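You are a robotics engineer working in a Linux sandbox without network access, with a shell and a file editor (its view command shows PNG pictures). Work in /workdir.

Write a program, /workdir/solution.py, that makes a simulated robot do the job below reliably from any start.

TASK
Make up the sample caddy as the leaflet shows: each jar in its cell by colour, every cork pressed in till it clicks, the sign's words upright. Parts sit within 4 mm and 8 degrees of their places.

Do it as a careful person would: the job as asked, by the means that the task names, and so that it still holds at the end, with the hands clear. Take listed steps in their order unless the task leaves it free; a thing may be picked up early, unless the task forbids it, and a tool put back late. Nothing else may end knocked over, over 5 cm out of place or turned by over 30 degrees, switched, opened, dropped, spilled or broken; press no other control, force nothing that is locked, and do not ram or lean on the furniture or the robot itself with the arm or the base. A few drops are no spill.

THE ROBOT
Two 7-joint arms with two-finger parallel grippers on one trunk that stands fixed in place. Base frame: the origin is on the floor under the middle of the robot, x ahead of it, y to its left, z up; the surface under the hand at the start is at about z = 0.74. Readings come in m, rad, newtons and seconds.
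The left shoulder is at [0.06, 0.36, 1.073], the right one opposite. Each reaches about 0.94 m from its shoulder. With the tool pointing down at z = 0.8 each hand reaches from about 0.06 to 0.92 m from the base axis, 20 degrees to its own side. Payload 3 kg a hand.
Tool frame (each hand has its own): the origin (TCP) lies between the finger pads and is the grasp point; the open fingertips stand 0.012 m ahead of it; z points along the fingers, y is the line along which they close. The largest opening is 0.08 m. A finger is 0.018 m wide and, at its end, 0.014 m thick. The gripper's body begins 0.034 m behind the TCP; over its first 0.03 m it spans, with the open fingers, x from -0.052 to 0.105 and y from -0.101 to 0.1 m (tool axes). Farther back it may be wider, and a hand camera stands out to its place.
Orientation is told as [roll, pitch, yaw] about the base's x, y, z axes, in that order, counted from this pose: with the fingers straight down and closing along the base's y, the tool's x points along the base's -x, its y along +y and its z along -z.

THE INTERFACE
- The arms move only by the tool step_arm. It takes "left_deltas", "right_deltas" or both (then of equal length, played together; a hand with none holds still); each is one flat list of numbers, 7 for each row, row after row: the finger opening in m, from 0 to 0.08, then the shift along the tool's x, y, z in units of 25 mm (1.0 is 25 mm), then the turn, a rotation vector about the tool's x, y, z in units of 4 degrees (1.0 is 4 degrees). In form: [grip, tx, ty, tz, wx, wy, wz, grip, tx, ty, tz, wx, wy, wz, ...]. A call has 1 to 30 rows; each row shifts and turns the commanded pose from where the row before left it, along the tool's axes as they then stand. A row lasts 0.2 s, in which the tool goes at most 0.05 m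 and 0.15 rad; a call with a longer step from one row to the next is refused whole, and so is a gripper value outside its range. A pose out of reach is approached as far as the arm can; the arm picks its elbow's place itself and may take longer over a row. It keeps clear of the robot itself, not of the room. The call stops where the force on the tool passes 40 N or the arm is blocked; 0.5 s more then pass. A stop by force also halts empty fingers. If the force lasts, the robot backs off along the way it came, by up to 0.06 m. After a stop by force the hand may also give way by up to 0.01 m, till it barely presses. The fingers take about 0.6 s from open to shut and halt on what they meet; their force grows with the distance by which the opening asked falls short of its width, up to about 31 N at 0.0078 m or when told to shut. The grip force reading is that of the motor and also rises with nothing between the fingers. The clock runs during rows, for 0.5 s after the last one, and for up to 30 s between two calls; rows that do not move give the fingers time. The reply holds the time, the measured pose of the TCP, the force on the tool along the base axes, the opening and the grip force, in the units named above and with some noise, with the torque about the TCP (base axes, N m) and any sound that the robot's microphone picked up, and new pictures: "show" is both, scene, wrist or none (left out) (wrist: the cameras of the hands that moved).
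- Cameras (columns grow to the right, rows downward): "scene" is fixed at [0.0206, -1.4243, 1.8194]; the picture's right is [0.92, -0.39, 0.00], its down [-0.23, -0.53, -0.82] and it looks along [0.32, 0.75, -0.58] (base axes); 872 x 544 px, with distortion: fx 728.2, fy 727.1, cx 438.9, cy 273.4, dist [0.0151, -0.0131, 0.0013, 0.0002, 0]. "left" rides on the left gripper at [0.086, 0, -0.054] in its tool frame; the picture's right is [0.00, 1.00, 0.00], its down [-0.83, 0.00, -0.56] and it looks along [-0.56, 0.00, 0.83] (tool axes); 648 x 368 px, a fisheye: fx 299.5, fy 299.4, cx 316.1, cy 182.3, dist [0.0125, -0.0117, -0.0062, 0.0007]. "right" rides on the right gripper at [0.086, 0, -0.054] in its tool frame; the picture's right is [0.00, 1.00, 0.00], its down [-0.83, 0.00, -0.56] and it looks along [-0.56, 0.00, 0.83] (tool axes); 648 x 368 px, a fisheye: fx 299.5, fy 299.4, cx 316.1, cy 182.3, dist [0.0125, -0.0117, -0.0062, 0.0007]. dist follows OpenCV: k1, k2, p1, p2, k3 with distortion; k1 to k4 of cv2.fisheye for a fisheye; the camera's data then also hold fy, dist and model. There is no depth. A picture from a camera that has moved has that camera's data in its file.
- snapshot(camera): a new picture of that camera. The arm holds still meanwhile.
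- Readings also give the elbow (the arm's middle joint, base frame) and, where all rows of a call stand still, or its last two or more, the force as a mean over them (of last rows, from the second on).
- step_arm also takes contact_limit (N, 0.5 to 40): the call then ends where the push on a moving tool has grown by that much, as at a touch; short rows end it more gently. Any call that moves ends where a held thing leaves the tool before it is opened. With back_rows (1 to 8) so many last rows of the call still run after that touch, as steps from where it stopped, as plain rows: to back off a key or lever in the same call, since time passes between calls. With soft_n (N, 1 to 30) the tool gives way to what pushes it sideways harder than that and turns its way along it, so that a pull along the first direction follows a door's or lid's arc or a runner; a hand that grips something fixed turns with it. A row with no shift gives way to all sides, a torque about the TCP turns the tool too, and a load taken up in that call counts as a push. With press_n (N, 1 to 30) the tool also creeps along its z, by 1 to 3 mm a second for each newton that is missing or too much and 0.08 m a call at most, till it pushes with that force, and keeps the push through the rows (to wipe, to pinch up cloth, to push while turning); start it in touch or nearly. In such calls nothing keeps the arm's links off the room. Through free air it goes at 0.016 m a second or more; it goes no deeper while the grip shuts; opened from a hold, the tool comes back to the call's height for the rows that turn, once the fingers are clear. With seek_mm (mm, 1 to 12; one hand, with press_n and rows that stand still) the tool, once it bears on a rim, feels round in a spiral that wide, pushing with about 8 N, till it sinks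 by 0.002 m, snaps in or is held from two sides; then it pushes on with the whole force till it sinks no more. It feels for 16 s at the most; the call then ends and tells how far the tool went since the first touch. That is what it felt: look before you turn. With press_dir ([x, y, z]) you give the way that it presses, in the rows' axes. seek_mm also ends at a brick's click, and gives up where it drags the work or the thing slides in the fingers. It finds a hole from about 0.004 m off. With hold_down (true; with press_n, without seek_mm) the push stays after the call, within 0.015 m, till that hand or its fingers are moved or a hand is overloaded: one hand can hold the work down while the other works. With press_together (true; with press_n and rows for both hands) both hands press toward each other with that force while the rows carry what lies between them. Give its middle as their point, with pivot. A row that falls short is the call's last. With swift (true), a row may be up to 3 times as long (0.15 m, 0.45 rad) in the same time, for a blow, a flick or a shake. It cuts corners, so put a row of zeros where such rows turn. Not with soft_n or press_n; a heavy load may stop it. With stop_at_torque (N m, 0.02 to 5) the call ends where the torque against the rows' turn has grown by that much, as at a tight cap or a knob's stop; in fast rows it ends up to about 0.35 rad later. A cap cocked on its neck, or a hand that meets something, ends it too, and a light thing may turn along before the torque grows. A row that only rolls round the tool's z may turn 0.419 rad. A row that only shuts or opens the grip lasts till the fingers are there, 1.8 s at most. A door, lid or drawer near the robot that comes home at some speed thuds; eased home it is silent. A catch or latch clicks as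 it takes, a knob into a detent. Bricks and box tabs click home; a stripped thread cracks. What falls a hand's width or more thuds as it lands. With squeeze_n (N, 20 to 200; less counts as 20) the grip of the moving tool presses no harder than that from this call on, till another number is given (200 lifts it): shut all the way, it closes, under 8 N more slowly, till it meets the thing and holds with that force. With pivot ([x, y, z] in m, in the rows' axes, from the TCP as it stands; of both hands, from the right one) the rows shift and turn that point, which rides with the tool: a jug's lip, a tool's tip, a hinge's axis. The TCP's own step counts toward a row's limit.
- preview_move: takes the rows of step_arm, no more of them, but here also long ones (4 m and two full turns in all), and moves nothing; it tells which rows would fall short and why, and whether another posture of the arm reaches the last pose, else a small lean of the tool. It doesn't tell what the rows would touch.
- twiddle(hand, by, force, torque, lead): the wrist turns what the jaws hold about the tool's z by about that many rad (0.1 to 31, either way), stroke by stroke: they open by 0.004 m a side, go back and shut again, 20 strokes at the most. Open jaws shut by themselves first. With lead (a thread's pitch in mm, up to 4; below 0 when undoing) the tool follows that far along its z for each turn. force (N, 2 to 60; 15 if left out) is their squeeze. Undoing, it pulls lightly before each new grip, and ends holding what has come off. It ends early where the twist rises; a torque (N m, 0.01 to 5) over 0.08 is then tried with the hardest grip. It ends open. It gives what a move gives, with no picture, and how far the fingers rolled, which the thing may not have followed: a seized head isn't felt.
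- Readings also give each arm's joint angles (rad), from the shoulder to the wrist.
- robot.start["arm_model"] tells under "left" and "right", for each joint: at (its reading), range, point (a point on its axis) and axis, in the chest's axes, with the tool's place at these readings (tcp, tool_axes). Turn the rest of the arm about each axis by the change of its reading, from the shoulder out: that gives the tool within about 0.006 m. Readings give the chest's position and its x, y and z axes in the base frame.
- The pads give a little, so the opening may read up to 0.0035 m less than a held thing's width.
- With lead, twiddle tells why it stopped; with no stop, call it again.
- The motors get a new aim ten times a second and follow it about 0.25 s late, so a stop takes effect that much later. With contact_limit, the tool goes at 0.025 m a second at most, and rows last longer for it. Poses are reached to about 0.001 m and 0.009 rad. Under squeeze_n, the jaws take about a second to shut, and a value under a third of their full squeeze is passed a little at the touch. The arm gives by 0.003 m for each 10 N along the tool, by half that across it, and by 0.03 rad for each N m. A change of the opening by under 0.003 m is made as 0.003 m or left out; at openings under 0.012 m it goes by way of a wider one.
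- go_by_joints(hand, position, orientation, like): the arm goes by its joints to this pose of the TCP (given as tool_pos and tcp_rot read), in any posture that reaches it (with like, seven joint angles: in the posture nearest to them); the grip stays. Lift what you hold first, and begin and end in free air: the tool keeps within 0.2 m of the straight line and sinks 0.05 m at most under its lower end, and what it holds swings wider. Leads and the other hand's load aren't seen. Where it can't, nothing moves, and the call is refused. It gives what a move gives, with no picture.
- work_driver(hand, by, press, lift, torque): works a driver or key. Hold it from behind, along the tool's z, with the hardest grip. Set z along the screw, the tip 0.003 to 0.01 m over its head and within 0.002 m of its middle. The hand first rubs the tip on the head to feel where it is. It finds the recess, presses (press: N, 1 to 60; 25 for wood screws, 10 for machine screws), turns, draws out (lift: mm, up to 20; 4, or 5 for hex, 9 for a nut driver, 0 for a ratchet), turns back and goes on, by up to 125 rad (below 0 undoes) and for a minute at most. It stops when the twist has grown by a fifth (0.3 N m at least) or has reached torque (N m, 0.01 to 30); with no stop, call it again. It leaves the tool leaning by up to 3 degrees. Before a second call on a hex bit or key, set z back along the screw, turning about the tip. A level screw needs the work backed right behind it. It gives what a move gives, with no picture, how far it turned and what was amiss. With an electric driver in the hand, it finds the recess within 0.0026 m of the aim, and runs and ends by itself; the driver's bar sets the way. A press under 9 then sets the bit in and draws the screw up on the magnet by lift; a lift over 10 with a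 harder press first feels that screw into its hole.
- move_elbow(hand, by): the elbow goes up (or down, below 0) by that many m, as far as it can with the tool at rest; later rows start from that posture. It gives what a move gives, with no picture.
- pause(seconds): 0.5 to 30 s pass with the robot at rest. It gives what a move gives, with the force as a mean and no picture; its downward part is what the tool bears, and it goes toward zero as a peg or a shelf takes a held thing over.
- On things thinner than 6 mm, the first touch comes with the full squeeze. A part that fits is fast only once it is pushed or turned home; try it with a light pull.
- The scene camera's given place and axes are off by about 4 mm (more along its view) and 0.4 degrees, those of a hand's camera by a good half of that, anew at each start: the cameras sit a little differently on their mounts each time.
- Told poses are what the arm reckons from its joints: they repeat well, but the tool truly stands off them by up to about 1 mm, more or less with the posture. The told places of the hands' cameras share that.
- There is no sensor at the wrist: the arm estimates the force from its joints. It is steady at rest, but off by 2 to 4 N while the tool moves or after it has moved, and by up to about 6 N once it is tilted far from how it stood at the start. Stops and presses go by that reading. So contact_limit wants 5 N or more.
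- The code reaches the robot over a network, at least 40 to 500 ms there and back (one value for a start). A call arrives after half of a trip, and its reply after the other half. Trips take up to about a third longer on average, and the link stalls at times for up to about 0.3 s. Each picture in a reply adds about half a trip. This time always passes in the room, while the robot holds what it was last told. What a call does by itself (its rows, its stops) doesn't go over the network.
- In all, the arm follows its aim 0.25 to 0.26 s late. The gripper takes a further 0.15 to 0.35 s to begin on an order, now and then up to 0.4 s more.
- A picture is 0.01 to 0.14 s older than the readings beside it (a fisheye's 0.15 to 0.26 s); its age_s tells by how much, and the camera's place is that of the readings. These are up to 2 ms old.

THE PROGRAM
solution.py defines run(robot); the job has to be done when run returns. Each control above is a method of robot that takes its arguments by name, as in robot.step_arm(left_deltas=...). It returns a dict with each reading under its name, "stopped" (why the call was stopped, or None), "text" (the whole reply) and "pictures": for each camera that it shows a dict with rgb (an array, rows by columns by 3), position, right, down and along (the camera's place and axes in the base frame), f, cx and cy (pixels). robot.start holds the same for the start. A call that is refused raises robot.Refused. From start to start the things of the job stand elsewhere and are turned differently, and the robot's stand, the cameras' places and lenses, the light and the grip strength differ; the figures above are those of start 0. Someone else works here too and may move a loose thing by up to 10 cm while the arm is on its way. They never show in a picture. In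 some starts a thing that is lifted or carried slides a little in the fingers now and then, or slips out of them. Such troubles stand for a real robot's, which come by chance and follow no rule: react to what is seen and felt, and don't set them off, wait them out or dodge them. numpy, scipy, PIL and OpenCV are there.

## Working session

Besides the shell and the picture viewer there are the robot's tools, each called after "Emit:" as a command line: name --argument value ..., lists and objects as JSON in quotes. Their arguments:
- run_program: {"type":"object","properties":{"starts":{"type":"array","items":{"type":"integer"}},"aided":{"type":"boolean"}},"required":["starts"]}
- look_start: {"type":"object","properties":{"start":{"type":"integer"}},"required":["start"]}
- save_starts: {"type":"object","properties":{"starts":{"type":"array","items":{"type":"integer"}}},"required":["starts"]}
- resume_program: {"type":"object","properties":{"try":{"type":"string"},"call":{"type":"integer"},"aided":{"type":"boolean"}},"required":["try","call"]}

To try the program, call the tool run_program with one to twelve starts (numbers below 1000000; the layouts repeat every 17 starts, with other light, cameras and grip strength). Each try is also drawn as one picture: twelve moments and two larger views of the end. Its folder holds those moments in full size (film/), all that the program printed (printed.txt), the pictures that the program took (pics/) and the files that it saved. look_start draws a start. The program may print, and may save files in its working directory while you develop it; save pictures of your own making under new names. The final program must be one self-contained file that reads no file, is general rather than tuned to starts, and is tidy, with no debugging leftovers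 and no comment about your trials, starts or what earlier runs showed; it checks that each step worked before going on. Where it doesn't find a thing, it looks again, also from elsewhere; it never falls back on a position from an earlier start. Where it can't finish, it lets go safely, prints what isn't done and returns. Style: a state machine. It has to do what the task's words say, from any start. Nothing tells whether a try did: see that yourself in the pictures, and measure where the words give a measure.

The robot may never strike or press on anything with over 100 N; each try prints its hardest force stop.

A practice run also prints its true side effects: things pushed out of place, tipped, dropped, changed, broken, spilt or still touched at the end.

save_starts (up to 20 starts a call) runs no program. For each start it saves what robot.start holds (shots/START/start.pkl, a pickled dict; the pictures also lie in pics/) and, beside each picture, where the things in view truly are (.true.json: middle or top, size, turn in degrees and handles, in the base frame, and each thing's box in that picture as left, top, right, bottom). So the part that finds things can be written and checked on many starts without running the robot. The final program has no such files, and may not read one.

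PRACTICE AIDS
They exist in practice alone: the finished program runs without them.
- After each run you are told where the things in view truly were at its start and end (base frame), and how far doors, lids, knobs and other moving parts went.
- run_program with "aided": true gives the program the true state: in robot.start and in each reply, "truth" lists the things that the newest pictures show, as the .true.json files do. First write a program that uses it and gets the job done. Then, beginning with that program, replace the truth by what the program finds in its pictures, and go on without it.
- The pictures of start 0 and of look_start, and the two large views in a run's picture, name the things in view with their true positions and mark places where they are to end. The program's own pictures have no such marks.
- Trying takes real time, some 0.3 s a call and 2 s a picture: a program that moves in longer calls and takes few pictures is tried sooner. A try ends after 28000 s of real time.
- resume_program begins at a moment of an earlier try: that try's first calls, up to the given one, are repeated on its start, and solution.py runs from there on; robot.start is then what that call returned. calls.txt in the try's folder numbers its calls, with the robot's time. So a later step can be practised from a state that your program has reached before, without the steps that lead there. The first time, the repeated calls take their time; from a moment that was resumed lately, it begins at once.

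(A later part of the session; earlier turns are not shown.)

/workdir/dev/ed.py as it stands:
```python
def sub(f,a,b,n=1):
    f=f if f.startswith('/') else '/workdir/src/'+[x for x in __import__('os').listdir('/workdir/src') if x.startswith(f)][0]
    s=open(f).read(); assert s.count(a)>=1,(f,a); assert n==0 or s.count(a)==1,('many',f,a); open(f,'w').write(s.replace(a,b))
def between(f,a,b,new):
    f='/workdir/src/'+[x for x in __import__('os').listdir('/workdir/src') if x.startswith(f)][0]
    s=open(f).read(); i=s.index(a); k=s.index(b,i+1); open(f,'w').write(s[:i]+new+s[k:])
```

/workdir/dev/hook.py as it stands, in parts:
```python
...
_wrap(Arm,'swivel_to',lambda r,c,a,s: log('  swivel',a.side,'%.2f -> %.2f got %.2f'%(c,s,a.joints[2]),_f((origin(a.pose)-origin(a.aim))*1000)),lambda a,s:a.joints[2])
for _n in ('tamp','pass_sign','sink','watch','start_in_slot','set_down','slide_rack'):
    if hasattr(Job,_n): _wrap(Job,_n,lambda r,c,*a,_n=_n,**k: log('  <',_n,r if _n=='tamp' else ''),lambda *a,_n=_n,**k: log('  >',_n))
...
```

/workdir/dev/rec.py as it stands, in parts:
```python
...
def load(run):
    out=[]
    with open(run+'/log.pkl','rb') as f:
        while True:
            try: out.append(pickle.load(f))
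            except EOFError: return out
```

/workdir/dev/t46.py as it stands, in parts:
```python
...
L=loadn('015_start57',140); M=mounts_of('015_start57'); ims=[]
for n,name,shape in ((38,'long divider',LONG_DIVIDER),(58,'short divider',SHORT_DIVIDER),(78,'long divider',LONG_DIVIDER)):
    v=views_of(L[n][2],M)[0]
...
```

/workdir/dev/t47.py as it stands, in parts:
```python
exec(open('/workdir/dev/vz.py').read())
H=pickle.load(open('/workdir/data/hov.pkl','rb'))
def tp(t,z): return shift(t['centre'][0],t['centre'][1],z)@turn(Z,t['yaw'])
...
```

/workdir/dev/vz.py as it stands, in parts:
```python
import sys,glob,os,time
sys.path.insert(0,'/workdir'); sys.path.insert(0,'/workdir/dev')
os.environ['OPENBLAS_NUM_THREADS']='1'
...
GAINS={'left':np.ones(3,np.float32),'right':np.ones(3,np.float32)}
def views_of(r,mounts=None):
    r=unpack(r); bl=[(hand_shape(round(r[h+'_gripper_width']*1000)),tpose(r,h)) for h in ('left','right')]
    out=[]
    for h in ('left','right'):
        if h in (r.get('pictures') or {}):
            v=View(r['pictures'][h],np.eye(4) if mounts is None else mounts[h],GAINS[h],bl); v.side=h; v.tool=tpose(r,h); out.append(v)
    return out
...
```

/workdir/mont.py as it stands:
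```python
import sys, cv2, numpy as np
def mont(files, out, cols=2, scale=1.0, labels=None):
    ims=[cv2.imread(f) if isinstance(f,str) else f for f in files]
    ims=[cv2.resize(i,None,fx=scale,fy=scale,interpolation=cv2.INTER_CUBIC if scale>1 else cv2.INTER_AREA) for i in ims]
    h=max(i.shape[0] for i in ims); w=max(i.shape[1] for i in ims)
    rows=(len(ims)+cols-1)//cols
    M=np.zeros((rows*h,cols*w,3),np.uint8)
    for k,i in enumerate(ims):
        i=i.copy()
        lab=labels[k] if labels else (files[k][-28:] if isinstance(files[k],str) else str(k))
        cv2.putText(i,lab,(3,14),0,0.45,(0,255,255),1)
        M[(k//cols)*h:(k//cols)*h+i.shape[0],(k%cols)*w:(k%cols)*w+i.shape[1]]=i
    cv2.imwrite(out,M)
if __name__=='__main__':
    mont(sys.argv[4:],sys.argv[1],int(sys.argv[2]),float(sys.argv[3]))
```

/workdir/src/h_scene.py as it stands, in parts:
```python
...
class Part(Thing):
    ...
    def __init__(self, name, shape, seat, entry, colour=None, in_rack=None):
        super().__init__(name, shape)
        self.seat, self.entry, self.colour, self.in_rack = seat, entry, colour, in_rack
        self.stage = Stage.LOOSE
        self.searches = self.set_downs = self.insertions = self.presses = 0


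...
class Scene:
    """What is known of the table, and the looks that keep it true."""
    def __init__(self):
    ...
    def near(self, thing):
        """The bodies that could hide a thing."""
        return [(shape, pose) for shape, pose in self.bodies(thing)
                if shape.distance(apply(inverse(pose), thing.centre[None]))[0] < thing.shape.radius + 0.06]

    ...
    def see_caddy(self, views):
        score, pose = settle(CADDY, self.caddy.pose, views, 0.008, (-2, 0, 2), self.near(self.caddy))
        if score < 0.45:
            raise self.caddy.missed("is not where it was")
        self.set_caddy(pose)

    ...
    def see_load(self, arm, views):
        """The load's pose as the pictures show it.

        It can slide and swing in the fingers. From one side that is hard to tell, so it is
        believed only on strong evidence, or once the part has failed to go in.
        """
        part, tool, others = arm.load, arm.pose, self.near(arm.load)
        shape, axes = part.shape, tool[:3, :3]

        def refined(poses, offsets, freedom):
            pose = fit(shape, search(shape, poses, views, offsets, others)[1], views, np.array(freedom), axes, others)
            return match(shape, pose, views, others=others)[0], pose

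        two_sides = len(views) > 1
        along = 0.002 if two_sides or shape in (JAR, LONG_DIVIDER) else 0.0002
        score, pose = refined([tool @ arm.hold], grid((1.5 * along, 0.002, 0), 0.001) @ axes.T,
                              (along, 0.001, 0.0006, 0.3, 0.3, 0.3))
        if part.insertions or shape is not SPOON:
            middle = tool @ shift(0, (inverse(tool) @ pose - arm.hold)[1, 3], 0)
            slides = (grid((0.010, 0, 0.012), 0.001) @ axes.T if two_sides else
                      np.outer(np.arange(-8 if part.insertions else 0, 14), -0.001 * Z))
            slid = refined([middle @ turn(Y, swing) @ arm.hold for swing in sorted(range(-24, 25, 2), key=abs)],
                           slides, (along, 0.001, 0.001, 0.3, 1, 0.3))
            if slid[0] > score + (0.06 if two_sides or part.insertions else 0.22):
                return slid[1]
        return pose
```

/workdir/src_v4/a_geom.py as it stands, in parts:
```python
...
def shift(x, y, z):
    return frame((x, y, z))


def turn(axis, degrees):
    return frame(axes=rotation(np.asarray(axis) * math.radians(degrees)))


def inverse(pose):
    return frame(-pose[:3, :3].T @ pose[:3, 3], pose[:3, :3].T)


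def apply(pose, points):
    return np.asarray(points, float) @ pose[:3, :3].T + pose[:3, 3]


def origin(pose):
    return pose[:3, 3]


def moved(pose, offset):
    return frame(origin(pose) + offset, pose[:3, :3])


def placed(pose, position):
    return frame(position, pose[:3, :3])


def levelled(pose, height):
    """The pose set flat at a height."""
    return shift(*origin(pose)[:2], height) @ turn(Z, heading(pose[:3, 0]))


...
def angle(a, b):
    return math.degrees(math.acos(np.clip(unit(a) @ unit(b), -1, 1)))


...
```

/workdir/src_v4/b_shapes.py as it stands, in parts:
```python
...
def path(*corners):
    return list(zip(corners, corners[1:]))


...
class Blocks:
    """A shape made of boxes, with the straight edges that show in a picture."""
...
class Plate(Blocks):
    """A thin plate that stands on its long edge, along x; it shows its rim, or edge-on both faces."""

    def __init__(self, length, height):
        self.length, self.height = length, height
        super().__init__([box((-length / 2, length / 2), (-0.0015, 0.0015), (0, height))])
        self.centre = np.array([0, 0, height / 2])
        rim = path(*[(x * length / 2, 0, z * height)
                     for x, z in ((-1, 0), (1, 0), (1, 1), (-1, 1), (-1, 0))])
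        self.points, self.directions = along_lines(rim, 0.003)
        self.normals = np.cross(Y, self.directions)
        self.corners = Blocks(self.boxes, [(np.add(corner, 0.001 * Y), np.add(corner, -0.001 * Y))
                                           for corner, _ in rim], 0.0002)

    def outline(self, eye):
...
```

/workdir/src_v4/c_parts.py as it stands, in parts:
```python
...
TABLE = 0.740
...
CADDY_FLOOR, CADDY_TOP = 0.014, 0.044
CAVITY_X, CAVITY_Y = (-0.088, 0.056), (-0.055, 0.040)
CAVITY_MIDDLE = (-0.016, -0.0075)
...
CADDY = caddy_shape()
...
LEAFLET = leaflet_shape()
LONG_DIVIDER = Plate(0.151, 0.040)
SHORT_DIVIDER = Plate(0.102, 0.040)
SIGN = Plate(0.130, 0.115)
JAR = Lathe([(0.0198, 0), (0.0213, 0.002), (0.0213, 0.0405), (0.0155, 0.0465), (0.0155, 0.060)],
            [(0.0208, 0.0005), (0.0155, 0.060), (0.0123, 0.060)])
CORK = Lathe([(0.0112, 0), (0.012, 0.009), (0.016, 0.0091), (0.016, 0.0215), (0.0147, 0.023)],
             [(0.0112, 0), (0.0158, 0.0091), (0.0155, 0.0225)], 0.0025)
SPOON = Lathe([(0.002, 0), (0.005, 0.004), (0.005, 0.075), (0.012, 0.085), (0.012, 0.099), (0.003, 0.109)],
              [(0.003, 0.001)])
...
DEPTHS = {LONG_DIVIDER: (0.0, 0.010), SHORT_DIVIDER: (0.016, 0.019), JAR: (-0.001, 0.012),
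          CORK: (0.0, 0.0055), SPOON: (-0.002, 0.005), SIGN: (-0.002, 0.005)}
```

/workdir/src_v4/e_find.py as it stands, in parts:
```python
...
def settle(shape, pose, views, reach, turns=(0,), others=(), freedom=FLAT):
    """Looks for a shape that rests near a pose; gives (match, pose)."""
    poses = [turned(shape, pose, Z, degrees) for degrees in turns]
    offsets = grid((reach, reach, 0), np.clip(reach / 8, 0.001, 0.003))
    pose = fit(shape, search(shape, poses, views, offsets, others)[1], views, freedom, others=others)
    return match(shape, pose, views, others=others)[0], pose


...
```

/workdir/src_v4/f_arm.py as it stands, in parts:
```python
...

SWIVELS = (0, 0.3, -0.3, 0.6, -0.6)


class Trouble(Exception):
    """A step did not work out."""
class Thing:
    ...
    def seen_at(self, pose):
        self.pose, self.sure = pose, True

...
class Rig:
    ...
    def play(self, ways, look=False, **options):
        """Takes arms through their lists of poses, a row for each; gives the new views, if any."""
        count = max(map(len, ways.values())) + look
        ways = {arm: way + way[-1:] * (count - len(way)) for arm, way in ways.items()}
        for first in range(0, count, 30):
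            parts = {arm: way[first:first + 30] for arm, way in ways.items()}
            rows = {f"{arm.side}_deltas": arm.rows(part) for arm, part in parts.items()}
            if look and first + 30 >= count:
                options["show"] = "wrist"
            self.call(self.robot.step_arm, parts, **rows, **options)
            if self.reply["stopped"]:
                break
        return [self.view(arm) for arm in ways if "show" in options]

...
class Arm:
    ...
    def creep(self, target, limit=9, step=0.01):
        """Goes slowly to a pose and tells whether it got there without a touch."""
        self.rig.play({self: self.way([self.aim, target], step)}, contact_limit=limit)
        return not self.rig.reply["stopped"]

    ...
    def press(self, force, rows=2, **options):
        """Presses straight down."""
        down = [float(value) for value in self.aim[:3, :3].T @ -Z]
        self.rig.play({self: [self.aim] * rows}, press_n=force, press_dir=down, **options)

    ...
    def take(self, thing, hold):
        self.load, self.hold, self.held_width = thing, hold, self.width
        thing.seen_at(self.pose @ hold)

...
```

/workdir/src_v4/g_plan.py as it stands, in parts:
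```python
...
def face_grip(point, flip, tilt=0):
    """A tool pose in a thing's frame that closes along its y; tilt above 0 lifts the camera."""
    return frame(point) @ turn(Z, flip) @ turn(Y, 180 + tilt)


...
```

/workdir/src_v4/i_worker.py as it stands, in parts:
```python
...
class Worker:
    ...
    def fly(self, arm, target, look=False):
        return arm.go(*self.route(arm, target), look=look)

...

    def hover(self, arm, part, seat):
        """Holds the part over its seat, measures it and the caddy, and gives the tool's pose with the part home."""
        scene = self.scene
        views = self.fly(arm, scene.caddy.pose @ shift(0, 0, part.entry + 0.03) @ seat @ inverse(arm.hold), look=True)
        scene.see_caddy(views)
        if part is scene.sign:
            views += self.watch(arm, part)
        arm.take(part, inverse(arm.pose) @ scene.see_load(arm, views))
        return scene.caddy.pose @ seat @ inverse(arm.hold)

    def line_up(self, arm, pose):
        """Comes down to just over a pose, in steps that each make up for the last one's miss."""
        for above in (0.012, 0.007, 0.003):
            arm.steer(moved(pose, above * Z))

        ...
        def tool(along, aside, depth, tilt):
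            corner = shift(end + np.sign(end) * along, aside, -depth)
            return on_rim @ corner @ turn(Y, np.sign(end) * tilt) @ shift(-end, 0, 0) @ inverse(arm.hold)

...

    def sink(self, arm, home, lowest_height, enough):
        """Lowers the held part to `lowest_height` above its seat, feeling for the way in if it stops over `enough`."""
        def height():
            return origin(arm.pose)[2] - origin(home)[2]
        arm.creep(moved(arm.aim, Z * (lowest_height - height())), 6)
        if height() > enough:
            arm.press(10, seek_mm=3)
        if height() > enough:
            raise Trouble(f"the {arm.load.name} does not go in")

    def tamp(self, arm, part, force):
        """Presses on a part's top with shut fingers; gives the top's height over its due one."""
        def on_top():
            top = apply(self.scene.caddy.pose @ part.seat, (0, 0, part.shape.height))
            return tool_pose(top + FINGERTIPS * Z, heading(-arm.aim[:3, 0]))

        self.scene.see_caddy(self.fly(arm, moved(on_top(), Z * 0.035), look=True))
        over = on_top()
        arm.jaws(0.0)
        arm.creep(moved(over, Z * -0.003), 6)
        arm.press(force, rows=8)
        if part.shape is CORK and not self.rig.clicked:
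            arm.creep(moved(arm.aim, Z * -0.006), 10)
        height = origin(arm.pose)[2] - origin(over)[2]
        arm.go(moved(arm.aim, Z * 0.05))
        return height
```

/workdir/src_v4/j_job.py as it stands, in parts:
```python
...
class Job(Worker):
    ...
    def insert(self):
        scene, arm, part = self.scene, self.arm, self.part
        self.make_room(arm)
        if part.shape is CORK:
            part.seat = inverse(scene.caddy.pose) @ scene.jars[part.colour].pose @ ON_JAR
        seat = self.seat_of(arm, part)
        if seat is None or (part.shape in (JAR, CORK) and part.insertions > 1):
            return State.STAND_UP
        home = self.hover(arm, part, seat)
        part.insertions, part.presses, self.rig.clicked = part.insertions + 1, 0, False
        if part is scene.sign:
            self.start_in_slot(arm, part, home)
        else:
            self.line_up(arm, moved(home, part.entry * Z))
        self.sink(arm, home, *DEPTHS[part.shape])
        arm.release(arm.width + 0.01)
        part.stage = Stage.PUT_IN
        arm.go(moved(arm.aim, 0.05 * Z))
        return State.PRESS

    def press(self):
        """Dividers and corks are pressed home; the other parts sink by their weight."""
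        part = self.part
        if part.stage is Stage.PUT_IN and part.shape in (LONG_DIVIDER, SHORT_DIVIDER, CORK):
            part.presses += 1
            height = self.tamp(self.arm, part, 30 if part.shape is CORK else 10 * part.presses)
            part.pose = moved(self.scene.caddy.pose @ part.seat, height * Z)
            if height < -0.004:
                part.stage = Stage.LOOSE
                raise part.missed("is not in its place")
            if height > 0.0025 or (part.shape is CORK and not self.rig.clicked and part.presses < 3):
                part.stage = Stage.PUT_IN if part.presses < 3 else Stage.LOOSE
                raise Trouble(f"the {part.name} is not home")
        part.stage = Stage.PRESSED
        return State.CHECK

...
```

```bash
cd /workdir
cat > /tmp/e1.py <<'EOF'
import sys; sys.path.insert(0,'/workdir/dev')
from ed import *
sub('b_','''        self.corners = Blocks(self.boxes, [(np.add(corner, 0.001 * Y), np.add(corner, -0.001 * Y))
                                           for corner, _ in rim], 0.0002)
''','''        self.corners = Blocks(self.boxes, [((x, 0.001, max(z, bevel)), (x, -0.001, max(z, bevel)))
                                           for (x, _, z), _ in rim], 0.0002)
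''')
sub('b_','def __init__(self, length, height):','def __init__(self, length, height, bevel=0.0):')
sub('c_','Plate(0.151, 0.040)','Plate(0.151, 0.040, 0.002)')
sub('c_','Plate(0.102, 0.040)','Plate(0.102, 0.040, 0.002)')
sub('f_','count = max(map(len, ways.values())) + look','count = max(map(len, ways.values())) + STILL_ROWS * look')
sub('f_','SWIVELS = (0, 0.3, -0.3, 0.6, -0.6)\n','SWIVELS = (0, 0.3, -0.3, 0.6, -0.6)\nSTILL_ROWS = 3\n')
sub('h_','along = 0.002 if two_sides or shape in (JAR, LONG_DIVIDER) else 0.0002','along = 0.0002 if shape in (CORK, SPOON) else 0.002')
EOF
python3 /tmp/e1.py
cat > dev/t51.py <<'EOF'
exec(open('/workdir/dev/vz.py').read())
H=pickle.load(open('/workdir/data/hov.pkl','rb'))
def tp(t,z): return shift(t['centre'][0],t['centre'][1],z)@turn(Z,t['yaw'])
class A: pass
rows=collections.defaultdict(list)
for h in H:
    short='short' in h['name']; S=SHORT_DIVIDER if short else LONG_DIVIDER; nm='short divider' if short else 'long divider'
    GAINS.update(h['gains']); v=[v for v in views_of(h['r'],h['M']) if v.side=='right'][0]
    T=h['tr'][0][1]; cad=[t for t in T if 'caddy' in t['name']]
    if not cad: continue
    C=tp(cad[0],TABLE); tool=v.tool
    hs=[];tl=[]
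    for P,TT in h['tr']:
        dd=[t for t in TT if t['name']==nm and np.linalg.norm(np.subtract(t['centre'],origin(P)))<.035]
        if dd: hs.append(apply(inverse(P),dd[0]['centre'])); tl.append(dd[0]['tilt'])
    if not hs: continue
    hc=np.mean(hs,0)
    sc=Scene(); sc.caddy.seen_at(C)
    if short: sc.dividers[0].seen_at(C@sc.dividers[0].seat)
    part=sc.dividers[1 if short else 0]; part.insertions=0 if h['first'] else 1
    a=A(); a.load=part; a.pose=tool; a.hold=inverse(face_grip((0,0,0.037),180)); part.seen_at(tool@a.hold)
    v.blockers=v.blockers+[part.body]
    C1=settle(CADDY,C,[v],0.008,(-2,0,2),sc.near(sc.caddy))[1]
    D=sc.see_load(a,[v]); ax=tool[:3,:3]
    ec=(origin(C1)-origin(C))@ax*1000; ed=(apply(inverse(tool)@D,S.centre)-hc)*1000
    sw=angle(D[:3,2],Z)
    row=[ed[0]-ec[0],ed[1]-ec[1],ed[2],sw,tl[0]]
    rows[short,h['first']].append(row)
    if abs(row[0])>1.3 or sw>1.5 or not h['first'] and len(sys.argv)>1: print(h['run'],h['name'][:6],h['first'],'rel %.1f %.1f z %.1f swing %.1f true %.0f'%tuple(row),'caddy %.1f hold %.1f'%(ec[0],hc[0]*1000))
for k,R in rows.items():
    R=np.array(R); print(k,len(R),R.mean(0),R.std(0),abs(R).max(0))
EOF
python3 dev/t51.py
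```

```text
014_start40 long d False rel 0.5 -0.1 z -1.5 swing 3.3 true 3 caddy -1.3 hold -0.2
014_start40 long d False rel 0.5 -0.1 z -1.0 swing 2.9 true 3 caddy -1.1 hold -0.3
014_start40 long d False rel 0.5 0.0 z -2.6 swing 3.1 true 3 caddy -1.2 hold -0.2
014_start40 long d False rel 0.3 0.1 z -0.9 swing 2.9 true 3 caddy -0.9 hold -0.1
014_start40 long d False rel 0.0 -0.2 z -1.7 swing 2.9 true 3 caddy -1.0 hold 0.2
014_start40 long d False rel -0.2 -0.4 z -0.6 swing 2.9 true 3 caddy -0.9 hold 0.5
014_start40 long d False rel -0.1 -0.4 z -0.6 swing 2.8 true 3 caddy -0.9 hold 0.3
014_start40 long d False rel 0.2 -0.2 z -2.6 swing 3.0 true 3 caddy -1.2 hold 0.0
014_start40 long d False rel 0.3 -0.1 z -2.4 swing 3.0 true 3 caddy -1.1 hold -0.1
014_start40 long d False rel 0.4 0.1 z -3.2 swing 3.0 true 3 caddy -1.2 hold -0.1
014_start40 first  True rel -1.5 -0.6 z 0.5 swing 0.2 true 0 caddy 0.5 hold 1.2
014_start40 first  False rel 5.7 0.0 z -1.0 swing 21.9 true 18 caddy -0.3 hold 0.5
014_start41 first  True rel -1.3 0.6 z 0.6 swing 0.1 true 0 caddy 0.0 hold 2.2
014_start44 second True rel -1.5 -0.3 z -0.4 swing 0.3 true 0 caddy 1.6 hold -0.8
014_start47 first  False rel -2.0 -0.4 z 3.9 swing 0.6 true 0 caddy 0.5 hold 2.4
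014_start47 first  False rel -1.4 -0.1 z 4.1 swing 0.5 true 0 caddy 0.3 hold 2.2
014_start47 first  False rel -1.5 -0.3 z 4.3 swing 0.4 true 0 caddy 0.1 hold 2.2
014_start47 first  False rel -1.6 -0.3 z 4.5 swing 0.1 true 0 caddy 0.1 hold 2.1
014_start47 first  False rel -1.6 -0.2 z 4.3 swing 0.2 true 0 caddy 0.1 hold 2.1
014_start47 first  False rel -1.5 0.0 z 4.1 swing 0.1 true 0 caddy 0.1 hold 2.0
014_start47 first  False rel -1.8 -0.6 z 4.1 swing 0.1 true 0 caddy 0.2 hold 2.3
014_start47 first  False rel -1.8 -0.4 z 4.0 swing 0.1 true 0 caddy 0.4 hold 2.4
014_start47 first  False rel -1.6 -0.6 z 4.1 swing 0.1 true 0 caddy 0.4 hold 1.8
014_start48 second False rel -1.4 -0.1 z 0.5 swing 0.1 true 0 caddy -0.7 hold 0.6
014_start48 second False rel -1.4 0.7 z 0.6 swing 0.1 true 0 caddy -0.7 hold 0.6
014_start49 first  True rel -1.4 0.6 z 0.6 swing 0.3 true 0 caddy 2.8 hold -1.1
015_start52 first  True rel -2.3 -0.1 z 0.6 swing 0.3 true 0 caddy 3.0 hold 2.0
015_start52 first  False rel -2.8 0.8 z 4.9 swing 4.4 true 3 caddy 1.8 hold 2.5
015_start52 first  False rel -1.7 0.5 z -1.2 swing 0.2 true 11 caddy 1.6 hold -1.3
015_start52 first  False rel -2.1 0.6 z -1.0 swing 0.2 true 11 caddy 1.6 hold -1.3
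015_start52 first  False rel 1.1 0.1 z -2.8 swing 11.8 true 11 caddy 1.4 hold -5.6
015_start56 first  False rel -3.2 -0.3 z 5.4 swing 10.9 true 12 caddy -0.1 hold 0.5
015_start57 first  True rel -1.3 -0.0 z 0.4 swing 0.4 true 0 caddy 2.6 hold -0.3
015_start57 first  False rel -0.4 -0.2 z 1.2 swing 8.7 true 10 caddy 1.7 hold 1.4
015_start57 first  False rel 0.3 0.2 z 0.6 swing 3.4 true 3 caddy 1.7 hold 0.3
015_start57 first  False rel -1.7 1.1 z 2.2 swing 5.7 true 6 caddy 1.6 hold -0.9
015_start57 first  False rel -1.0 0.1 z 2.3 swing 2.2 true 2 caddy 1.5 hold -1.4
015_start57 first  False rel -1.3 -0.2 z 2.4 swing 2.1 true 1 caddy 1.8 hold -1.3
015_start57 first  False rel -1.4 0.1 z 0.9 swing 0.2 true 0 caddy 2.0 hold -1.0
015_start57 first  False rel -1.4 -0.3 z 2.2 swing 2.7 true 0 caddy 2.0 hold -1.6
015_start57 second False rel -0.6 0.1 z 0.4 swing 3.1 true 4 caddy 1.8 hold -1.6
015_start58 second False rel -0.9 -0.1 z 0.9 swing 6.3 true 6 caddy 0.6 hold 2.6
015_start64 long d True rel -1.5 -0.4 z 0.1 swing 0.1 true 0 caddy 1.9 hold -1.5
(False, True) 24 [-0.6077 -0.0707 -0.5054  0.1923  0.    ] [0.4059 0.5592 1.9113 0.1168 0.    ] [1.47   1.3487 8.9581 0.4586 0.    ]
(True, True) 47 [-0.4733  0.2248  0.0282  0.2502  0.    ] [0.7051 0.4059 0.8807 0.1358 0.    ] [2.3285 0.9585 3.4516 0.5111 0.    ]
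(False, False) 10 [ 0.2312 -0.1232 -1.7083  2.9634  3.    ] [0.2539 0.1818 0.8889 0.1322 0.    ] [0.5167 0.4207 3.1526 3.3083 3.    ]
(True, False) 41 [-1.0503  0.0857  1.6564  2.1512  2.4878] [1.2817 0.3772 1.9743 4.2856 4.4124] [ 5.6579  1.0604  5.4452 21.8891 18.    ]
```

```bash
cd /workdir && cat > /tmp/e2.py <<'EOF'
import sys; sys.path.insert(0,'/workdir/dev')
from ed import *
sub('c_','SIGN = Plate(0.130, 0.115)\n','DIVIDERS = (LONG_DIVIDER, SHORT_DIVIDER)\nSIGN = Plate(0.130, 0.115)\n')
sub('h_','along = 0.0002 if shape in (CORK, SPOON) else 0.002','along = 0.003 if shape in DIVIDERS else 0.0002 if shape in (CORK, SPOON) else 0.002')
sub('h_','if part.insertions or shape is not SPOON:','if shape not in DIVIDERS and (part.insertions or shape is not SPOON):')
sub('i_','for above in (0.012, 0.007, 0.003):','for above in (0.015, 0.010, 0.006):')
sub('i_','''    def hover(self, arm, part, seat):''','''    def square_up(self, arm, part):
        """Presses a divider on the caddy's rim, which rights it if it has swung in the fingers and shows how it is held."""
        x, y = CAVITY_MIDDLE
        spot = (x, CAVITY_Y[1] + 0.008) if part.shape is LONG_DIVIDER else (CAVITY_X[1] + 0.012, y)
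        on_rim = self.scene.caddy.pose @ placed(part.seat, (*spot, CADDY_TOP)) @ inverse(arm.hold)
        self.scene.see_caddy(self.fly(arm, moved(on_rim, 0.03 * Z), look=True))
        arm.creep(moved(on_rim, -0.006 * Z), 8)
        arm.press(12, rows=8)
        arm.take(part, inverse(arm.pose) @ levelled(part.pose, TABLE + CADDY_TOP))

    def hover(self, arm, part, seat):''')
between('i_','    def sink(self','    def tamp(','''    def sink(self, arm, part, home):
        """Lowers the held part toward its seat, and feels for the way in if it stops short."""
        def height():
            return origin(arm.pose)[2] - origin(home)[2]

        deepest, enough = DEPTHS[part.shape]
        arm.creep(moved(arm.aim, Z * (deepest - height())), 6)
        if part.shape in DIVIDERS and height() > part.entry + 0.003:
            raise Trouble(f"the {part.name} has slid in the fingers")
        if height() > enough:
            arm.press(9, seek_mm=2 if part.shape in DIVIDERS else 3)
        if height() > enough:
            raise Trouble(f"the {part.name} does not go in")

''')
sub('j_','self.sink(arm, home, *DEPTHS[part.shape])','self.sink(arm, part, home)')
sub('j_','''        home = self.hover(arm, part, seat)
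''','''        if part.shape in DIVIDERS and part.insertions:
            self.square_up(arm, part)
        home = self.hover(arm, part, seat)
''')
sub('j_','part.shape in (LONG_DIVIDER, SHORT_DIVIDER, CORK)','part.shape in (*DIVIDERS, CORK)')
sub('/workdir/dev/hook.py',"'start_in_slot',","'start_in_slot','square_up',")
EOF
python3 /tmp/e2.py; python3 dev/t51.py | tail -4; grep -n -A45 "== take red jar" runs/015_start60/log.txt | cut -c1-220 | head -70
```

```text
(False, True) 24 [-0.6055 -0.0707 -0.5062  0.1937  0.    ] [0.4062 0.5595 1.9115 0.1171 0.    ] [1.4694 1.3491 8.9601 0.4613 0.    ]
(True, True) 47 [-0.4833  0.2249  0.0351  0.2484  0.    ] [0.7009 0.406  0.8816 0.1321 0.    ] [2.3366 0.9581 3.4761 0.4758 0.    ]
(False, False) 10 [-0.6349 -0.1024  1.0953  0.2672  3.    ] [0.2243 0.188  0.2466 0.0337 0.    ] [0.9941 0.4014 1.3873 0.3679 3.    ]
(True, False) 41 [-0.6534  0.1189 -0.39    0.852   2.4878] [1.0909 0.3429 2.0999 1.9755 4.4124] [ 2.6607  1.0601  3.7591 11.2838 18.    ]
202:[103 233.5 c14] == take red jar
203-[103 233.5 c14]   > pass_sign
204-[104 237.3 c14]   play r 15   [471.8 -449.7 1019.4] err [0.0 0.0 0.0] [0.10 -0.06 -0.07] w 79.6 F [-1.4, 1.3, 0.0] j3 -0.2 
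205-[105 240.2 c14]   play l 11   [460.7 28.9 1008.1] err [0.7 -0.4 0.6] [0.04 0.25 0.02] w 2.5 F [0.0, 1.5, -0.1] j3 -0.2  | vs truth [0.5 -1.4 -1.0] tilt 0 yaw -90.0
206-[106 244.3 c14]   play r 13 L  [390.4 -36.9 1068.8] err [-0.7 -0.4 0.2] [0.00 0.26 0.15] w 29.6 F [-1.3, 1.3, -0.5] j3 0.1 
207-[107 245.6 c14]   play r 3   [463.5 -73.1 1093.6] err [-0.5 0.5 -0.4] [-0.07 -0.08 -0.01] w 29.6 F [-1.6, 1.8, -0.3] j3 -0.1 
208-[108 246.5 c14]   play r 2   [463.9 -38.8 1033.8] err [0.2 -0.2 0.4] [-0.07 -0.08 -0.01] w 29.6 F [-2.7, 1.3, -0.6] j3 -0.0 
209-[109 248.3 c14]   play r 3  {'contact_limit': 9} [462.7 -23.6 1006.7] err [-0.9 -0.0 -0.7] [-0.07 -0.08 -0.01] w 29.6 F [-2.8, 2.4, -0.9] j3 -0.0 
210-[110 249.4 c14]   play r 1   [462.2 -23.6 1006.8] err [-1.4 -0.0 -0.6] [-0.02 -0.08 0.16] w 2.5 F [-5.4, 2.4, -1.5] j3 -0.0 
211-[111 250.6 c14]   play l 1   [461.7 29.2 1008.1] err [1.7 -0.1 0.6] [0.04 0.15 0.19] w 29.5 F [-0.9, -0.1, 0.2] j3 -0.2 
212-[112 251.6 c14]   play l 2   [461.1 59.3 1059.9] err [1.1 0.0 0.4] [0.04 0.15 0.19] w 29.5 F [1.6, -2.0, 0.6] j3 -0.2 
213-[112 251.6 c14]   < pass_sign 
214-[113 254.8 c14]   play r 13   [469.8 -450.3 1020.0] err [-0.2 -0.3 0.0] [0.14 0.25 -0.01] w 2.5 F [-2.1, 1.8, 0.4] j3 -0.2  | vs truth [2.3 3.2 -3.1] tilt 30 yaw -120.0
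215-[114 259.5 c15]   play l 15 L  [669.0 465.0 859.8] err [0.4 0.7 0.7] [-0.21 -0.04 0.07] w 79.4 F [0.8, 0.5, -1.4] j3 -0.5 
216-[114 259.5 c15]     round 0.76 [670.0 467.3 741.0] tilt 0.0 yaw -0.0
217-[114 259.5 c15]     settle 0.76 [670.3 466.9 740.0] tilt 0.0 yaw 0.0 moved [0.3 -0.4 0.0]
218-[114 259.5 c15]   see_round red jar True [670.3 466.9 740.0] tilt 0.0 yaw 0.0  | vs truth [0.3 -0.1 0.0] tilt 0 yaw 172.0
219-[115 260.9 c15]   play l 1   [670.5 467.4 828.8] err [0.2 0.5 0.3] [-0.16 -0.01 0.07] w 58.5 F [1.2, -0.3, -0.4] j3 -0.5 
220-[116 262.7 c15]   play l 4  {'contact_limit': 9} [670.5 467.2 798.5] err [0.2 0.3 0.0] [-0.25 0.06 0.07] w 58.5 F [0.6, 0.4, 1.3] j3 -0.4 
221-[117 263.8 c15]   play l 1   [670.5 467.2 799.1] err [0.0 0.0 0.0] [0.00 0.00 0.00] w 31.4 F [0.5, 1.3, 0.9] j3 -0.4 
222-[117 263.8 c15]     TEXT ['stopped in row 1 (left hand): the force on the tool passed its limit at 40 N (the readings are from after the ']
223-[117 263.8 c15] == insert red jar
224-[118 268.1 c15] TROUBLE the red jar has slipped out of the fingers
225-[118 268.1 c15] == recover red jar
226-[119 270.7 c15]   play l 6  {'contact_limit': 25} [428.7 -15.0 931.3] err [0.0 0.0 0.0] [0.05 -0.12 -0.13] w 0.0 F [0.7, 0.6, -2.3] j3 -0.4 
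227-[119 270.7 c15] == find red jar
228-[120 274.1 c15]   play l 9 L  [426.7 22.2 947.1] err [0.3 0.1 0.5] [-0.12 0.10 0.20] w 79.6 F [1.0, -0.9, -0.7] j3 -0.3 
229-[121 277.9 c15]   play l 14 L  [393.6 -10.8 946.8] err [0.7 0.1 0.2] [0.26 -0.31 -0.10] w 79.6 F [1.2, 1.1, -1.9] j3 -0.3 
230-[121 277.9 c15] TROUBLE the red jar is not found
231-[121 277.9 c15] == recover red jar
232-[121 277.9 c15] == find red jar
233-[122 279.8 c15]   play l 5 L  [480.6 20.3 960.2] err [0.6 0.3 0.2] [-0.00 -0.14 0.00] w 79.6 F [-0.3, -0.3, -0.6] j3 -0.4 
234-[123 282.3 c15]   play l 8 L  [700.6 20.6 960.3] err [0.6 0.6 0.3] [-0.00 -0.14 0.00] w 79.6 F [1.9, 0.0, 0.0] j3 -0.4 
235-[124 285.3 c15]   play l 11 L  [739.9 360.5 961.1] err [-0.1 0.5 1.1] [-0.00 -0.14 0.00] w 79.6 F [-0.1, -1.1, -0.9] j3 -0.5 
236-[125 288.0 c16]   play l 9 L  [479.8 360.3 960.2] err [-0.2 0.3 0.2] [0.11 -0.14 -0.02] w 79.6 F [0.0, 0.4, 0.5] j3 -0.6 
237-[125 288.0 c16]     round 0.82 [670.5 467.4 739.7] tilt 0.1 yaw -0.0
238:[125 288.0 c16] == take red jar
239-[126 291.5 c16]   play l 9 L  [670.5 468.9 859.2] err [-0.0 1.4 1.0] [0.03 -0.19 0.12] w 79.6 F [1.8, -0.4, -0.2] j3 -0.5 
240-[126 291.5 c16]     round 0.77 [669.9 467.4 740.4] tilt 0.1 yaw 0.0
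241-[126 291.5 c16]     settle 0.77 [670.1 467.1 740.0] tilt 0.0 yaw 0.0 moved [0.2 -0.3 0.0]
242-[126 291.5 c16]   see_round red jar True [670.1 467.1 740.0] tilt 0.0 yaw 0.0  | vs truth [0.1 -0.9 0.0] tilt 0 yaw 172.0
243-[127 293.0 c16]   play l 1   [670.1 468.1 829.5] err [0.0 1.0 1.0] [-0.02 -0.21 0.12] w 58.7 F [0.1, -0.6, 0.5] j3 -0.5 
244-[128 294.8 c16]   play l 4  {'contact_limit': 9} [669.7 467.7 799.8] err [-0.4 0.6 1.3] [-0.02 -0.21 0.12] w 58.7 F [2.2, 0.9, -0.9] j3 -0.4 
245-[129 296.5 c16]   play l 1   [669.9 468.1 799.9] err [-0.2 1.0 1.4] [-0.11 -0.13 0.12] w 31.2 F [1.5, 0.2, -1.0] j3 -0.4 
246-[129 296.5 c16] == insert red jar
247-[130 300.8 c17]   play l 17 L  [429.6 -13.8 884.2] err [0.7 0.3 0.3] [-0.05 0.12 -0.13] w 31.2 F [0.0, 0.5, -0.4] j3 -0.3  | vs truth [0.1 -0.3 0.3] tilt 0 yaw 172.0
248-[130 300.8 c17]     settle 0.89 [410.9 17.4 740.0] tilt 0.0 yaw -89.4 moved [-1.4 -0.9 0.0]
249-[130 300.8 c17]   see_caddy  | vs truth [-0.1 -0.6 0.0] tilt 0 yaw -89.0
250-[130 300.8 c17]   see_load 1 red jar score 0.72 slid [1.0 -0.2 -0.0] [-0.0 -0.0 0.0]  | vs truth [-0.8 0.2 0.3] tilt 0 yaw 172.0 | was  [0.1 -0.3 0.3] tilt 0 yaw 172.0
251-[131 301.7 c17]   play l 1   [428.9 -15.2 865.8] err [1.0 0.4 0.2] [-0.05 0.12 -0.01] w 31.2 F [0.2, 0.5, -0.3] j3 -0.3  | vs truth [-1.5 -0.2 -0.1] tilt 0 yaw 172.0
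252-[132 302.5 c17]   play l 1   [428.4 -15.8 860.8] err [0.9 -0.0 0.2] [-0.05 0.12 -0.18] w 31.2 F [-0.1, 0.5, -0.6] j3 -0.3  | vs truth [-1.0 0.2 -0.1] tilt 0 yaw 172.0
253-[133 303.2 c17]   play l 1   [428.6 -14.9 856.6] err [1.0 0.5 -0.1] [-0.01 0.09 0.11] w 31.2 F [-0.6, -1.0, -0.4] j3 -0.3  | vs truth [-0.7 0.1 -0.3] tilt 0 yaw 173.0
254-[133 303.2 c17]   > sink
255-[134 306.1 c17]   play l 5  {'contact_limit': 6} [429.1 -14.3 814.0] err [0.0 0.0 0.0] [-0.05 0.13 0.11] w 31.2 F [0.9, 0.4, 1.7] j3 -0.3  | vs truth [-1.2 -0.3 0.1] tilt 0 yaw 173.0
256-[134 306.1 c17]     TEXT ['stopped in row 5 (left hand): TOUCH']
257-[134 306.1 c17]   < sink 
258-[135 307.2 c17]   play l 1   [428.5 -15.0 814.0] err [-0.6 -0.7 0.0] [0.37 -0.07 0.17] w 41.2 F [0.4, 0.6, 1.6] j3 -0.3 
259-[136 308.4 c17]   play l 2   [428.5 -14.7 863.6] err [-0.6 -0.4 -0.4] [0.37 -0.07 0.17] w 41.2 F [-0.1, 0.4, -0.4] j3 -0.3 
260-[136 308.4 c17] == press red jar
261-[136 308.4 c17] == check red jar
262-[137 310.2 c17]   play l 3 L  [434.5 -21.6 881.6] err [-0.4 -0.5 0.1] [-0.16 -0.01 0.06] w 80.0 F [0.8, -0.1, -0.9] j3 -0.3 
263-[137 310.2 c17]     settle 0.89 [410.7 17.1 740.0] tilt 0.0 yaw -89.5 moved [-0.2 -0.3 0.0]
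264-[137 310.2 c17]   see_caddy  | vs truth [-0.3 -0.9 0.0] tilt 0 yaw -89.0
265-[137 310.2 c17]     settle 0.70 [428.3 -15.7 754.0] tilt 0.0 yaw -89.5 moved [0.3 -0.0 0.0]
266-[137 310.2 c17] == take yellow jar
267-[138 314.4 c17]   play l 16 L  [796.2 395.0 868.7] err [-1.5 -0.0 1.0] [0.14 0.08 0.36] w 80.0 F [-0.6, 2.0, 0.1] j3 -0.4 
268-[138 314.4 c17]     round 0.77 [799.7 398.1 748.8] tilt 0.1 yaw -0.0
269-[138 314.4 c17]     settle 0.77 [799.9 397.6 748.0] tilt 0.0 yaw 0.0 moved [0.3 -0.4 0.0]
270-[138 314.4 c17]   see_round yellow jar True [799.9 397.6 748.0] tilt 0.0 yaw 0.0  | vs truth [-0.1 -1.4 0.0] tilt 0 yaw -17.0
271-[139 315.9 c17]   play l 1   [798.1 398.2 837.6] err [0.0 0.0 0.0] [0.25 0.06 0.36] w 58.0 F [0.7, -1.1, -0.4] j3 -0.4 
```

```bash
cd /workdir && grep -n -B8 -A10 "TROUBLE" runs/015_start61/log.txt | cut -c1-240 | head -120
```

```text
279-[140 305.0 c16] == check green jar
280-[141 307.1 c16]   play l 4 L  [432.0 78.8 882.0] err [0.1 0.2 0.5] [-0.09 0.07 -0.51] w 79.9 F [-0.6, 0.8, -2.9] j3 -0.1 
281-[141 307.1 c16]     settle 0.88 [408.6 19.0 740.0] tilt 0.0 yaw -89.4 moved [-0.3 -0.1 0.0]
282-[141 307.1 c16]   see_caddy  | vs truth [-0.4 1.0 0.0] tilt 0 yaw -89.0
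283-[141 307.1 c16]     settle 0.72 [426.9 83.6 754.0] tilt 0.0 yaw -89.4 moved [1.9 -0.6 0.0]
284-[141 307.1 c16] == take blue jar
285-[142 310.6 c17]   play l 12 L  [752.3 304.7 867.0] err [0.0 0.0 0.0] [-0.09 -0.25 -0.21] w 79.9 F [-1.8, -1.3, -0.7] j3 -0.2 
286-[142 310.6 c17]     round 0.33 [748.4 286.5 769.0] tilt 90.3 yaw -101.4
287:[142 310.6 c17] TROUBLE the blue jar is not where it was
288-[142 310.6 c17] == recover blue jar
289-[143 313.4 c17]   play l 6  {'contact_limit': 25} [752.0 304.4 917.1] err [-0.3 -0.3 0.1] [0.00 -0.33 -0.27] w 79.9 F [0.3, -0.7, -3.3] j3 -0.2 
290-[143 313.4 c17] == find blue jar
291-[144 315.1 c17]   play l 4 L  [724.9 330.4 946.1] err [-0.4 -0.5 -0.5] [-0.08 -0.08 -0.06] w 79.9 F [-1.1, -0.2, -1.8] j3 -0.2 
292-[145 318.8 c17]   play l 14 L  [721.4 283.3 946.7] err [-0.2 -0.8 0.1] [0.19 0.13 -0.19] w 79.9 F [-0.7, -0.4, -1.8] j3 -0.4 
293-[145 318.8 c17]     round 0.80 [786.0 392.7 748.4] tilt 0.1 yaw -0.0
294-[145 318.8 c17] == take blue jar
295-[146 322.7 c17]   play l 13 L  [786.5 391.7 867.1] err [0.6 -0.8 0.2] [0.08 -0.14 0.01] w 79.9 F [-1.0, -1.2, -0.2] j3 -0.2 
296-[146 322.7 c18]     round 0.80 [785.0 393.2 748.8] tilt 0.0 yaw 0.0
297-[146 322.7 c18]     settle 0.79 [785.4 392.9 748.0] tilt 0.0 yaw 0.0 moved [0.4 -0.3 0.0]
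--
695-[320 696.1 c61]     round 0.82 [395.7 -298.6 740.3] tilt 0.0 yaw 0.0
696-[320 696.1 c61]     settle 0.82 [395.8 -298.5 740.0] tilt 0.0 yaw 0.0 moved [0.1 0.1 0.0]
697-[320 696.1 c61]   see_round cork of the purple jar True [395.8 -298.5 740.0] tilt 0.0 yaw 0.0  | vs truth [-1.2 -1.5 0.5] tilt 0 yaw -159.0
698-[321 697.6 c61]   play r 1   [399.3 -294.3 791.2] err [-0.5 0.9 0.8] [0.14 0.01 -0.20] w 48.1 F [-1.3, 1.0, -0.5] j3 -1.0 
699-[322 699.4 c61]   play r 3  {'contact_limit': 9} [396.0 -298.1 761.6] err [0.2 0.4 0.7] [0.06 -0.07 -0.18] w 48.1 F [-0.4, 0.4, 1.2] j3 -0.7 
700-[323 701.1 c61]   play r 1   [396.1 -298.0 761.6] err [0.3 0.5 0.7] [0.06 -0.07 -0.18] w 30.4 F [-0.4, 0.3, 1.1] j3 -0.7 
701-[323 701.1 c61] == insert cork of the purple jar
702-[324 703.3 c61]   play r 4   [395.5 -297.1 911.1] err [-0.3 1.4 -0.5] [0.14 0.01 -0.20] w 30.4 F [-1.2, 0.3, 0.2] j3 -2.0  | vs truth [-0.9 -0.4 0.0] tilt 1 yaw -158.0
703:[325 705.4 c61] TROUBLE it found no way there; nothing moved
704-[325 705.4 c61] == recover cork of the purple jar
705-[326 708.1 c61]   play r 6  {'contact_limit': 25} [395.8 -298.6 961.8] err [-0.0 -0.1 0.2] [-0.26 0.04 -0.26] w 30.4 F [-0.1, 0.2, 0.8] j3 -1.9  | vs truth [-0.6 -1.0 -0.3] tilt 1 yaw -159.0
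706-[326 708.1 c61] == insert cork of the purple jar
707-[327 711.6 c62]   play r 12 L  [375.0 82.9 865.5] err [-0.1 0.4 -0.1] [-0.17 -0.15 -0.11] w 30.4 F [-1.3, -0.7, -0.2] j3 -1.5  | vs truth [-1.4 -1.5 -0.6] tilt 1 yaw -158.0
708-[327 711.6 c62]     settle 0.77 [407.8 17.2 740.0] tilt 0.0 yaw -89.3 moved [0.4 -0.3 0.0]
709-[327 711.6 c62]   see_caddy  | vs truth [-1.2 -1.8 0.0] tilt 0 yaw -89.0
710-[327 711.6 c62]   see_load 1 cork of the purple jar score 0.62 slid [-0.1 -0.1 -0.6] [-0.0 -0.0 -0.0]  | vs truth [-1.2 -1.4 0.0] tilt 1 yaw -158.0 | was  [-1.4 -1.5 -0.6] tilt 1 yaw -158.0
711-[328 712.6 c62]   play r 1   [375.3 81.7 847.2] err [-0.1 0.1 0.1] [0.01 0.08 -0.20] w 30.4 F [-1.3, -0.3, 1.6] j3 -1.5  | vs truth [-1.0 -0.6 0.7] tilt 1 yaw -158.0
712-[329 713.4 c62]   play r 1   [375.5 81.4 841.3] err [0.1 -0.6 -0.6] [-0.15 -0.07 0.19] w 30.4 F [-0.9, -0.5, 1.6] j3 -1.5  | vs truth [-0.7 -0.9 -0.2] tilt 1 yaw -157.0
713-[330 714.3 c62]   play r 1   [375.2 82.9 838.3] err [0.1 0.2 -0.3] [-0.14 0.08 0.12] w 30.4 F [-1.4, 0.2, 0.7] j3 -1.4  | vs truth [-1.1 -1.4 -0.2] tilt 1 yaw -158.0
```

```bash
cd /workdir && grep -B2 "passed its limit" runs/015_start*/log.txt runs/014_start4[25]/log.txt | grep -v "passed its limit" | cut -c1-200 | sed 's/runs.//; s/.log.txt//' | grep -v "^--" | head -60; grep -h "j3 -[12]\|j3 [12]" runs/015_start*/log.txt | wc -l
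```

```text
015_start57-[ 80 205.5 c13]   play r 1   [399.7 57.3 830.5] err [1.5 0.2 9.0] [1.07 -0.74 -0.28] w 2.6 F [0.9, -6.7, 18.0] j3 0.1  | vs truth [-1.6 -0.9 1.0] tilt 4 yaw -179.0
015_start57-[ 81 206.6 c13]   play r 1   [399.6 57.4 831.2] err [0.0 0.0 0.0] [0.00 0.00 0.00] w 2.6 F [0.2, -0.5, 5.7] j3 0.1  | vs truth [-2.8 -0.6 0.7] tilt 5 yaw -179.0
015_start57-[ 85 212.4 c14]   play r 1   [400.1 58.3 833.2] err [3.5 2.1 16.6] [0.58 -1.27 -0.63] w 2.6 F [0.5, -7.2, 34.4] j3 0.2  | vs truth [-2.1 0.4 0.5] tilt 4 yaw 180.0
015_start57-[ 86 213.3 c14]   play r 1   [401.4 58.0 832.6] err [0.0 0.0 0.0] [0.00 0.00 0.00] w 2.6 F [1.0, 0.5, 4.2] j3 0.2  | vs truth [-2.8 0.2 0.9] tilt 7 yaw 180.0
015_start57-[ 90 219.2 c14]   play r 1   [399.8 56.6 828.2] err [4.2 3.1 12.1] [1.19 -0.93 0.01] w 2.9 F [0.4, 1.8, 24.3] j3 0.3  | vs truth [-0.4 -0.2 1.2] tilt 5 yaw -179.0
015_start57-[ 91 220.2 c14]   play r 1   [400.6 57.4 830.5] err [0.0 0.0 0.0] [0.00 0.00 0.00] w 2.6 F [0.0, 0.7, 5.1] j3 0.3  | vs truth [-0.5 -0.4 1.5] tilt 3 yaw -179.0
015_start57-[104 248.9 c14]     TEXT ['stopped in row 2 (right hand): TOUCH']
015_start57-[105 261.1 c14]   play r 2  {'press_n': 10, 'seek_mm': 3} [398.0 55.0 811.6] err [0.0 0.0 0.0] [0.00 0.00 0.00] w 2.3 F [-0.8, 0.7, 1.0] j3 0.3  | vs truth [-1.2 0.2 1.4] tilt
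015_start60-[116 262.7 c15]   play l 4  {'contact_limit': 9} [670.5 467.2 798.5] err [0.2 0.3 0.0] [-0.25 0.06 0.07] w 58.5 F [0.6, 0.4, 1.3] j3 -0.4 
015_start60-[117 263.8 c15]   play l 1   [670.5 467.2 799.1] err [0.0 0.0 0.0] [0.00 0.00 0.00] w 31.4 F [0.5, 1.3, 0.9] j3 -0.4 
015_start61-[160 348.6 c19]   play l 4  {'contact_limit': 9} [609.4 204.8 806.1] err [-0.7 0.4 -0.4] [0.22 -0.18 -0.13] w 58.0 F [-0.5, -2.2, 0.3] j3 -0.1 
015_start61-[161 349.8 c19]   play l 1   [609.9 204.7 807.5] err [0.0 0.0 0.0] [0.00 0.00 0.00] w 30.4 F [-1.2, -0.3, 1.1] j3 -0.1 
015_start61-[295 623.5 c48]     TEXT ['stopped in row 4 (right hand): TOUCH']
015_start61-[296 625.6 c48]   play r 8  {'press_n': 30} [378.5 34.1 839.4] err [0.0 0.0 0.0] [0.00 0.00 0.00] w 0.0 F [-0.1, -0.1, 2.0] j3 0.4 
19
```

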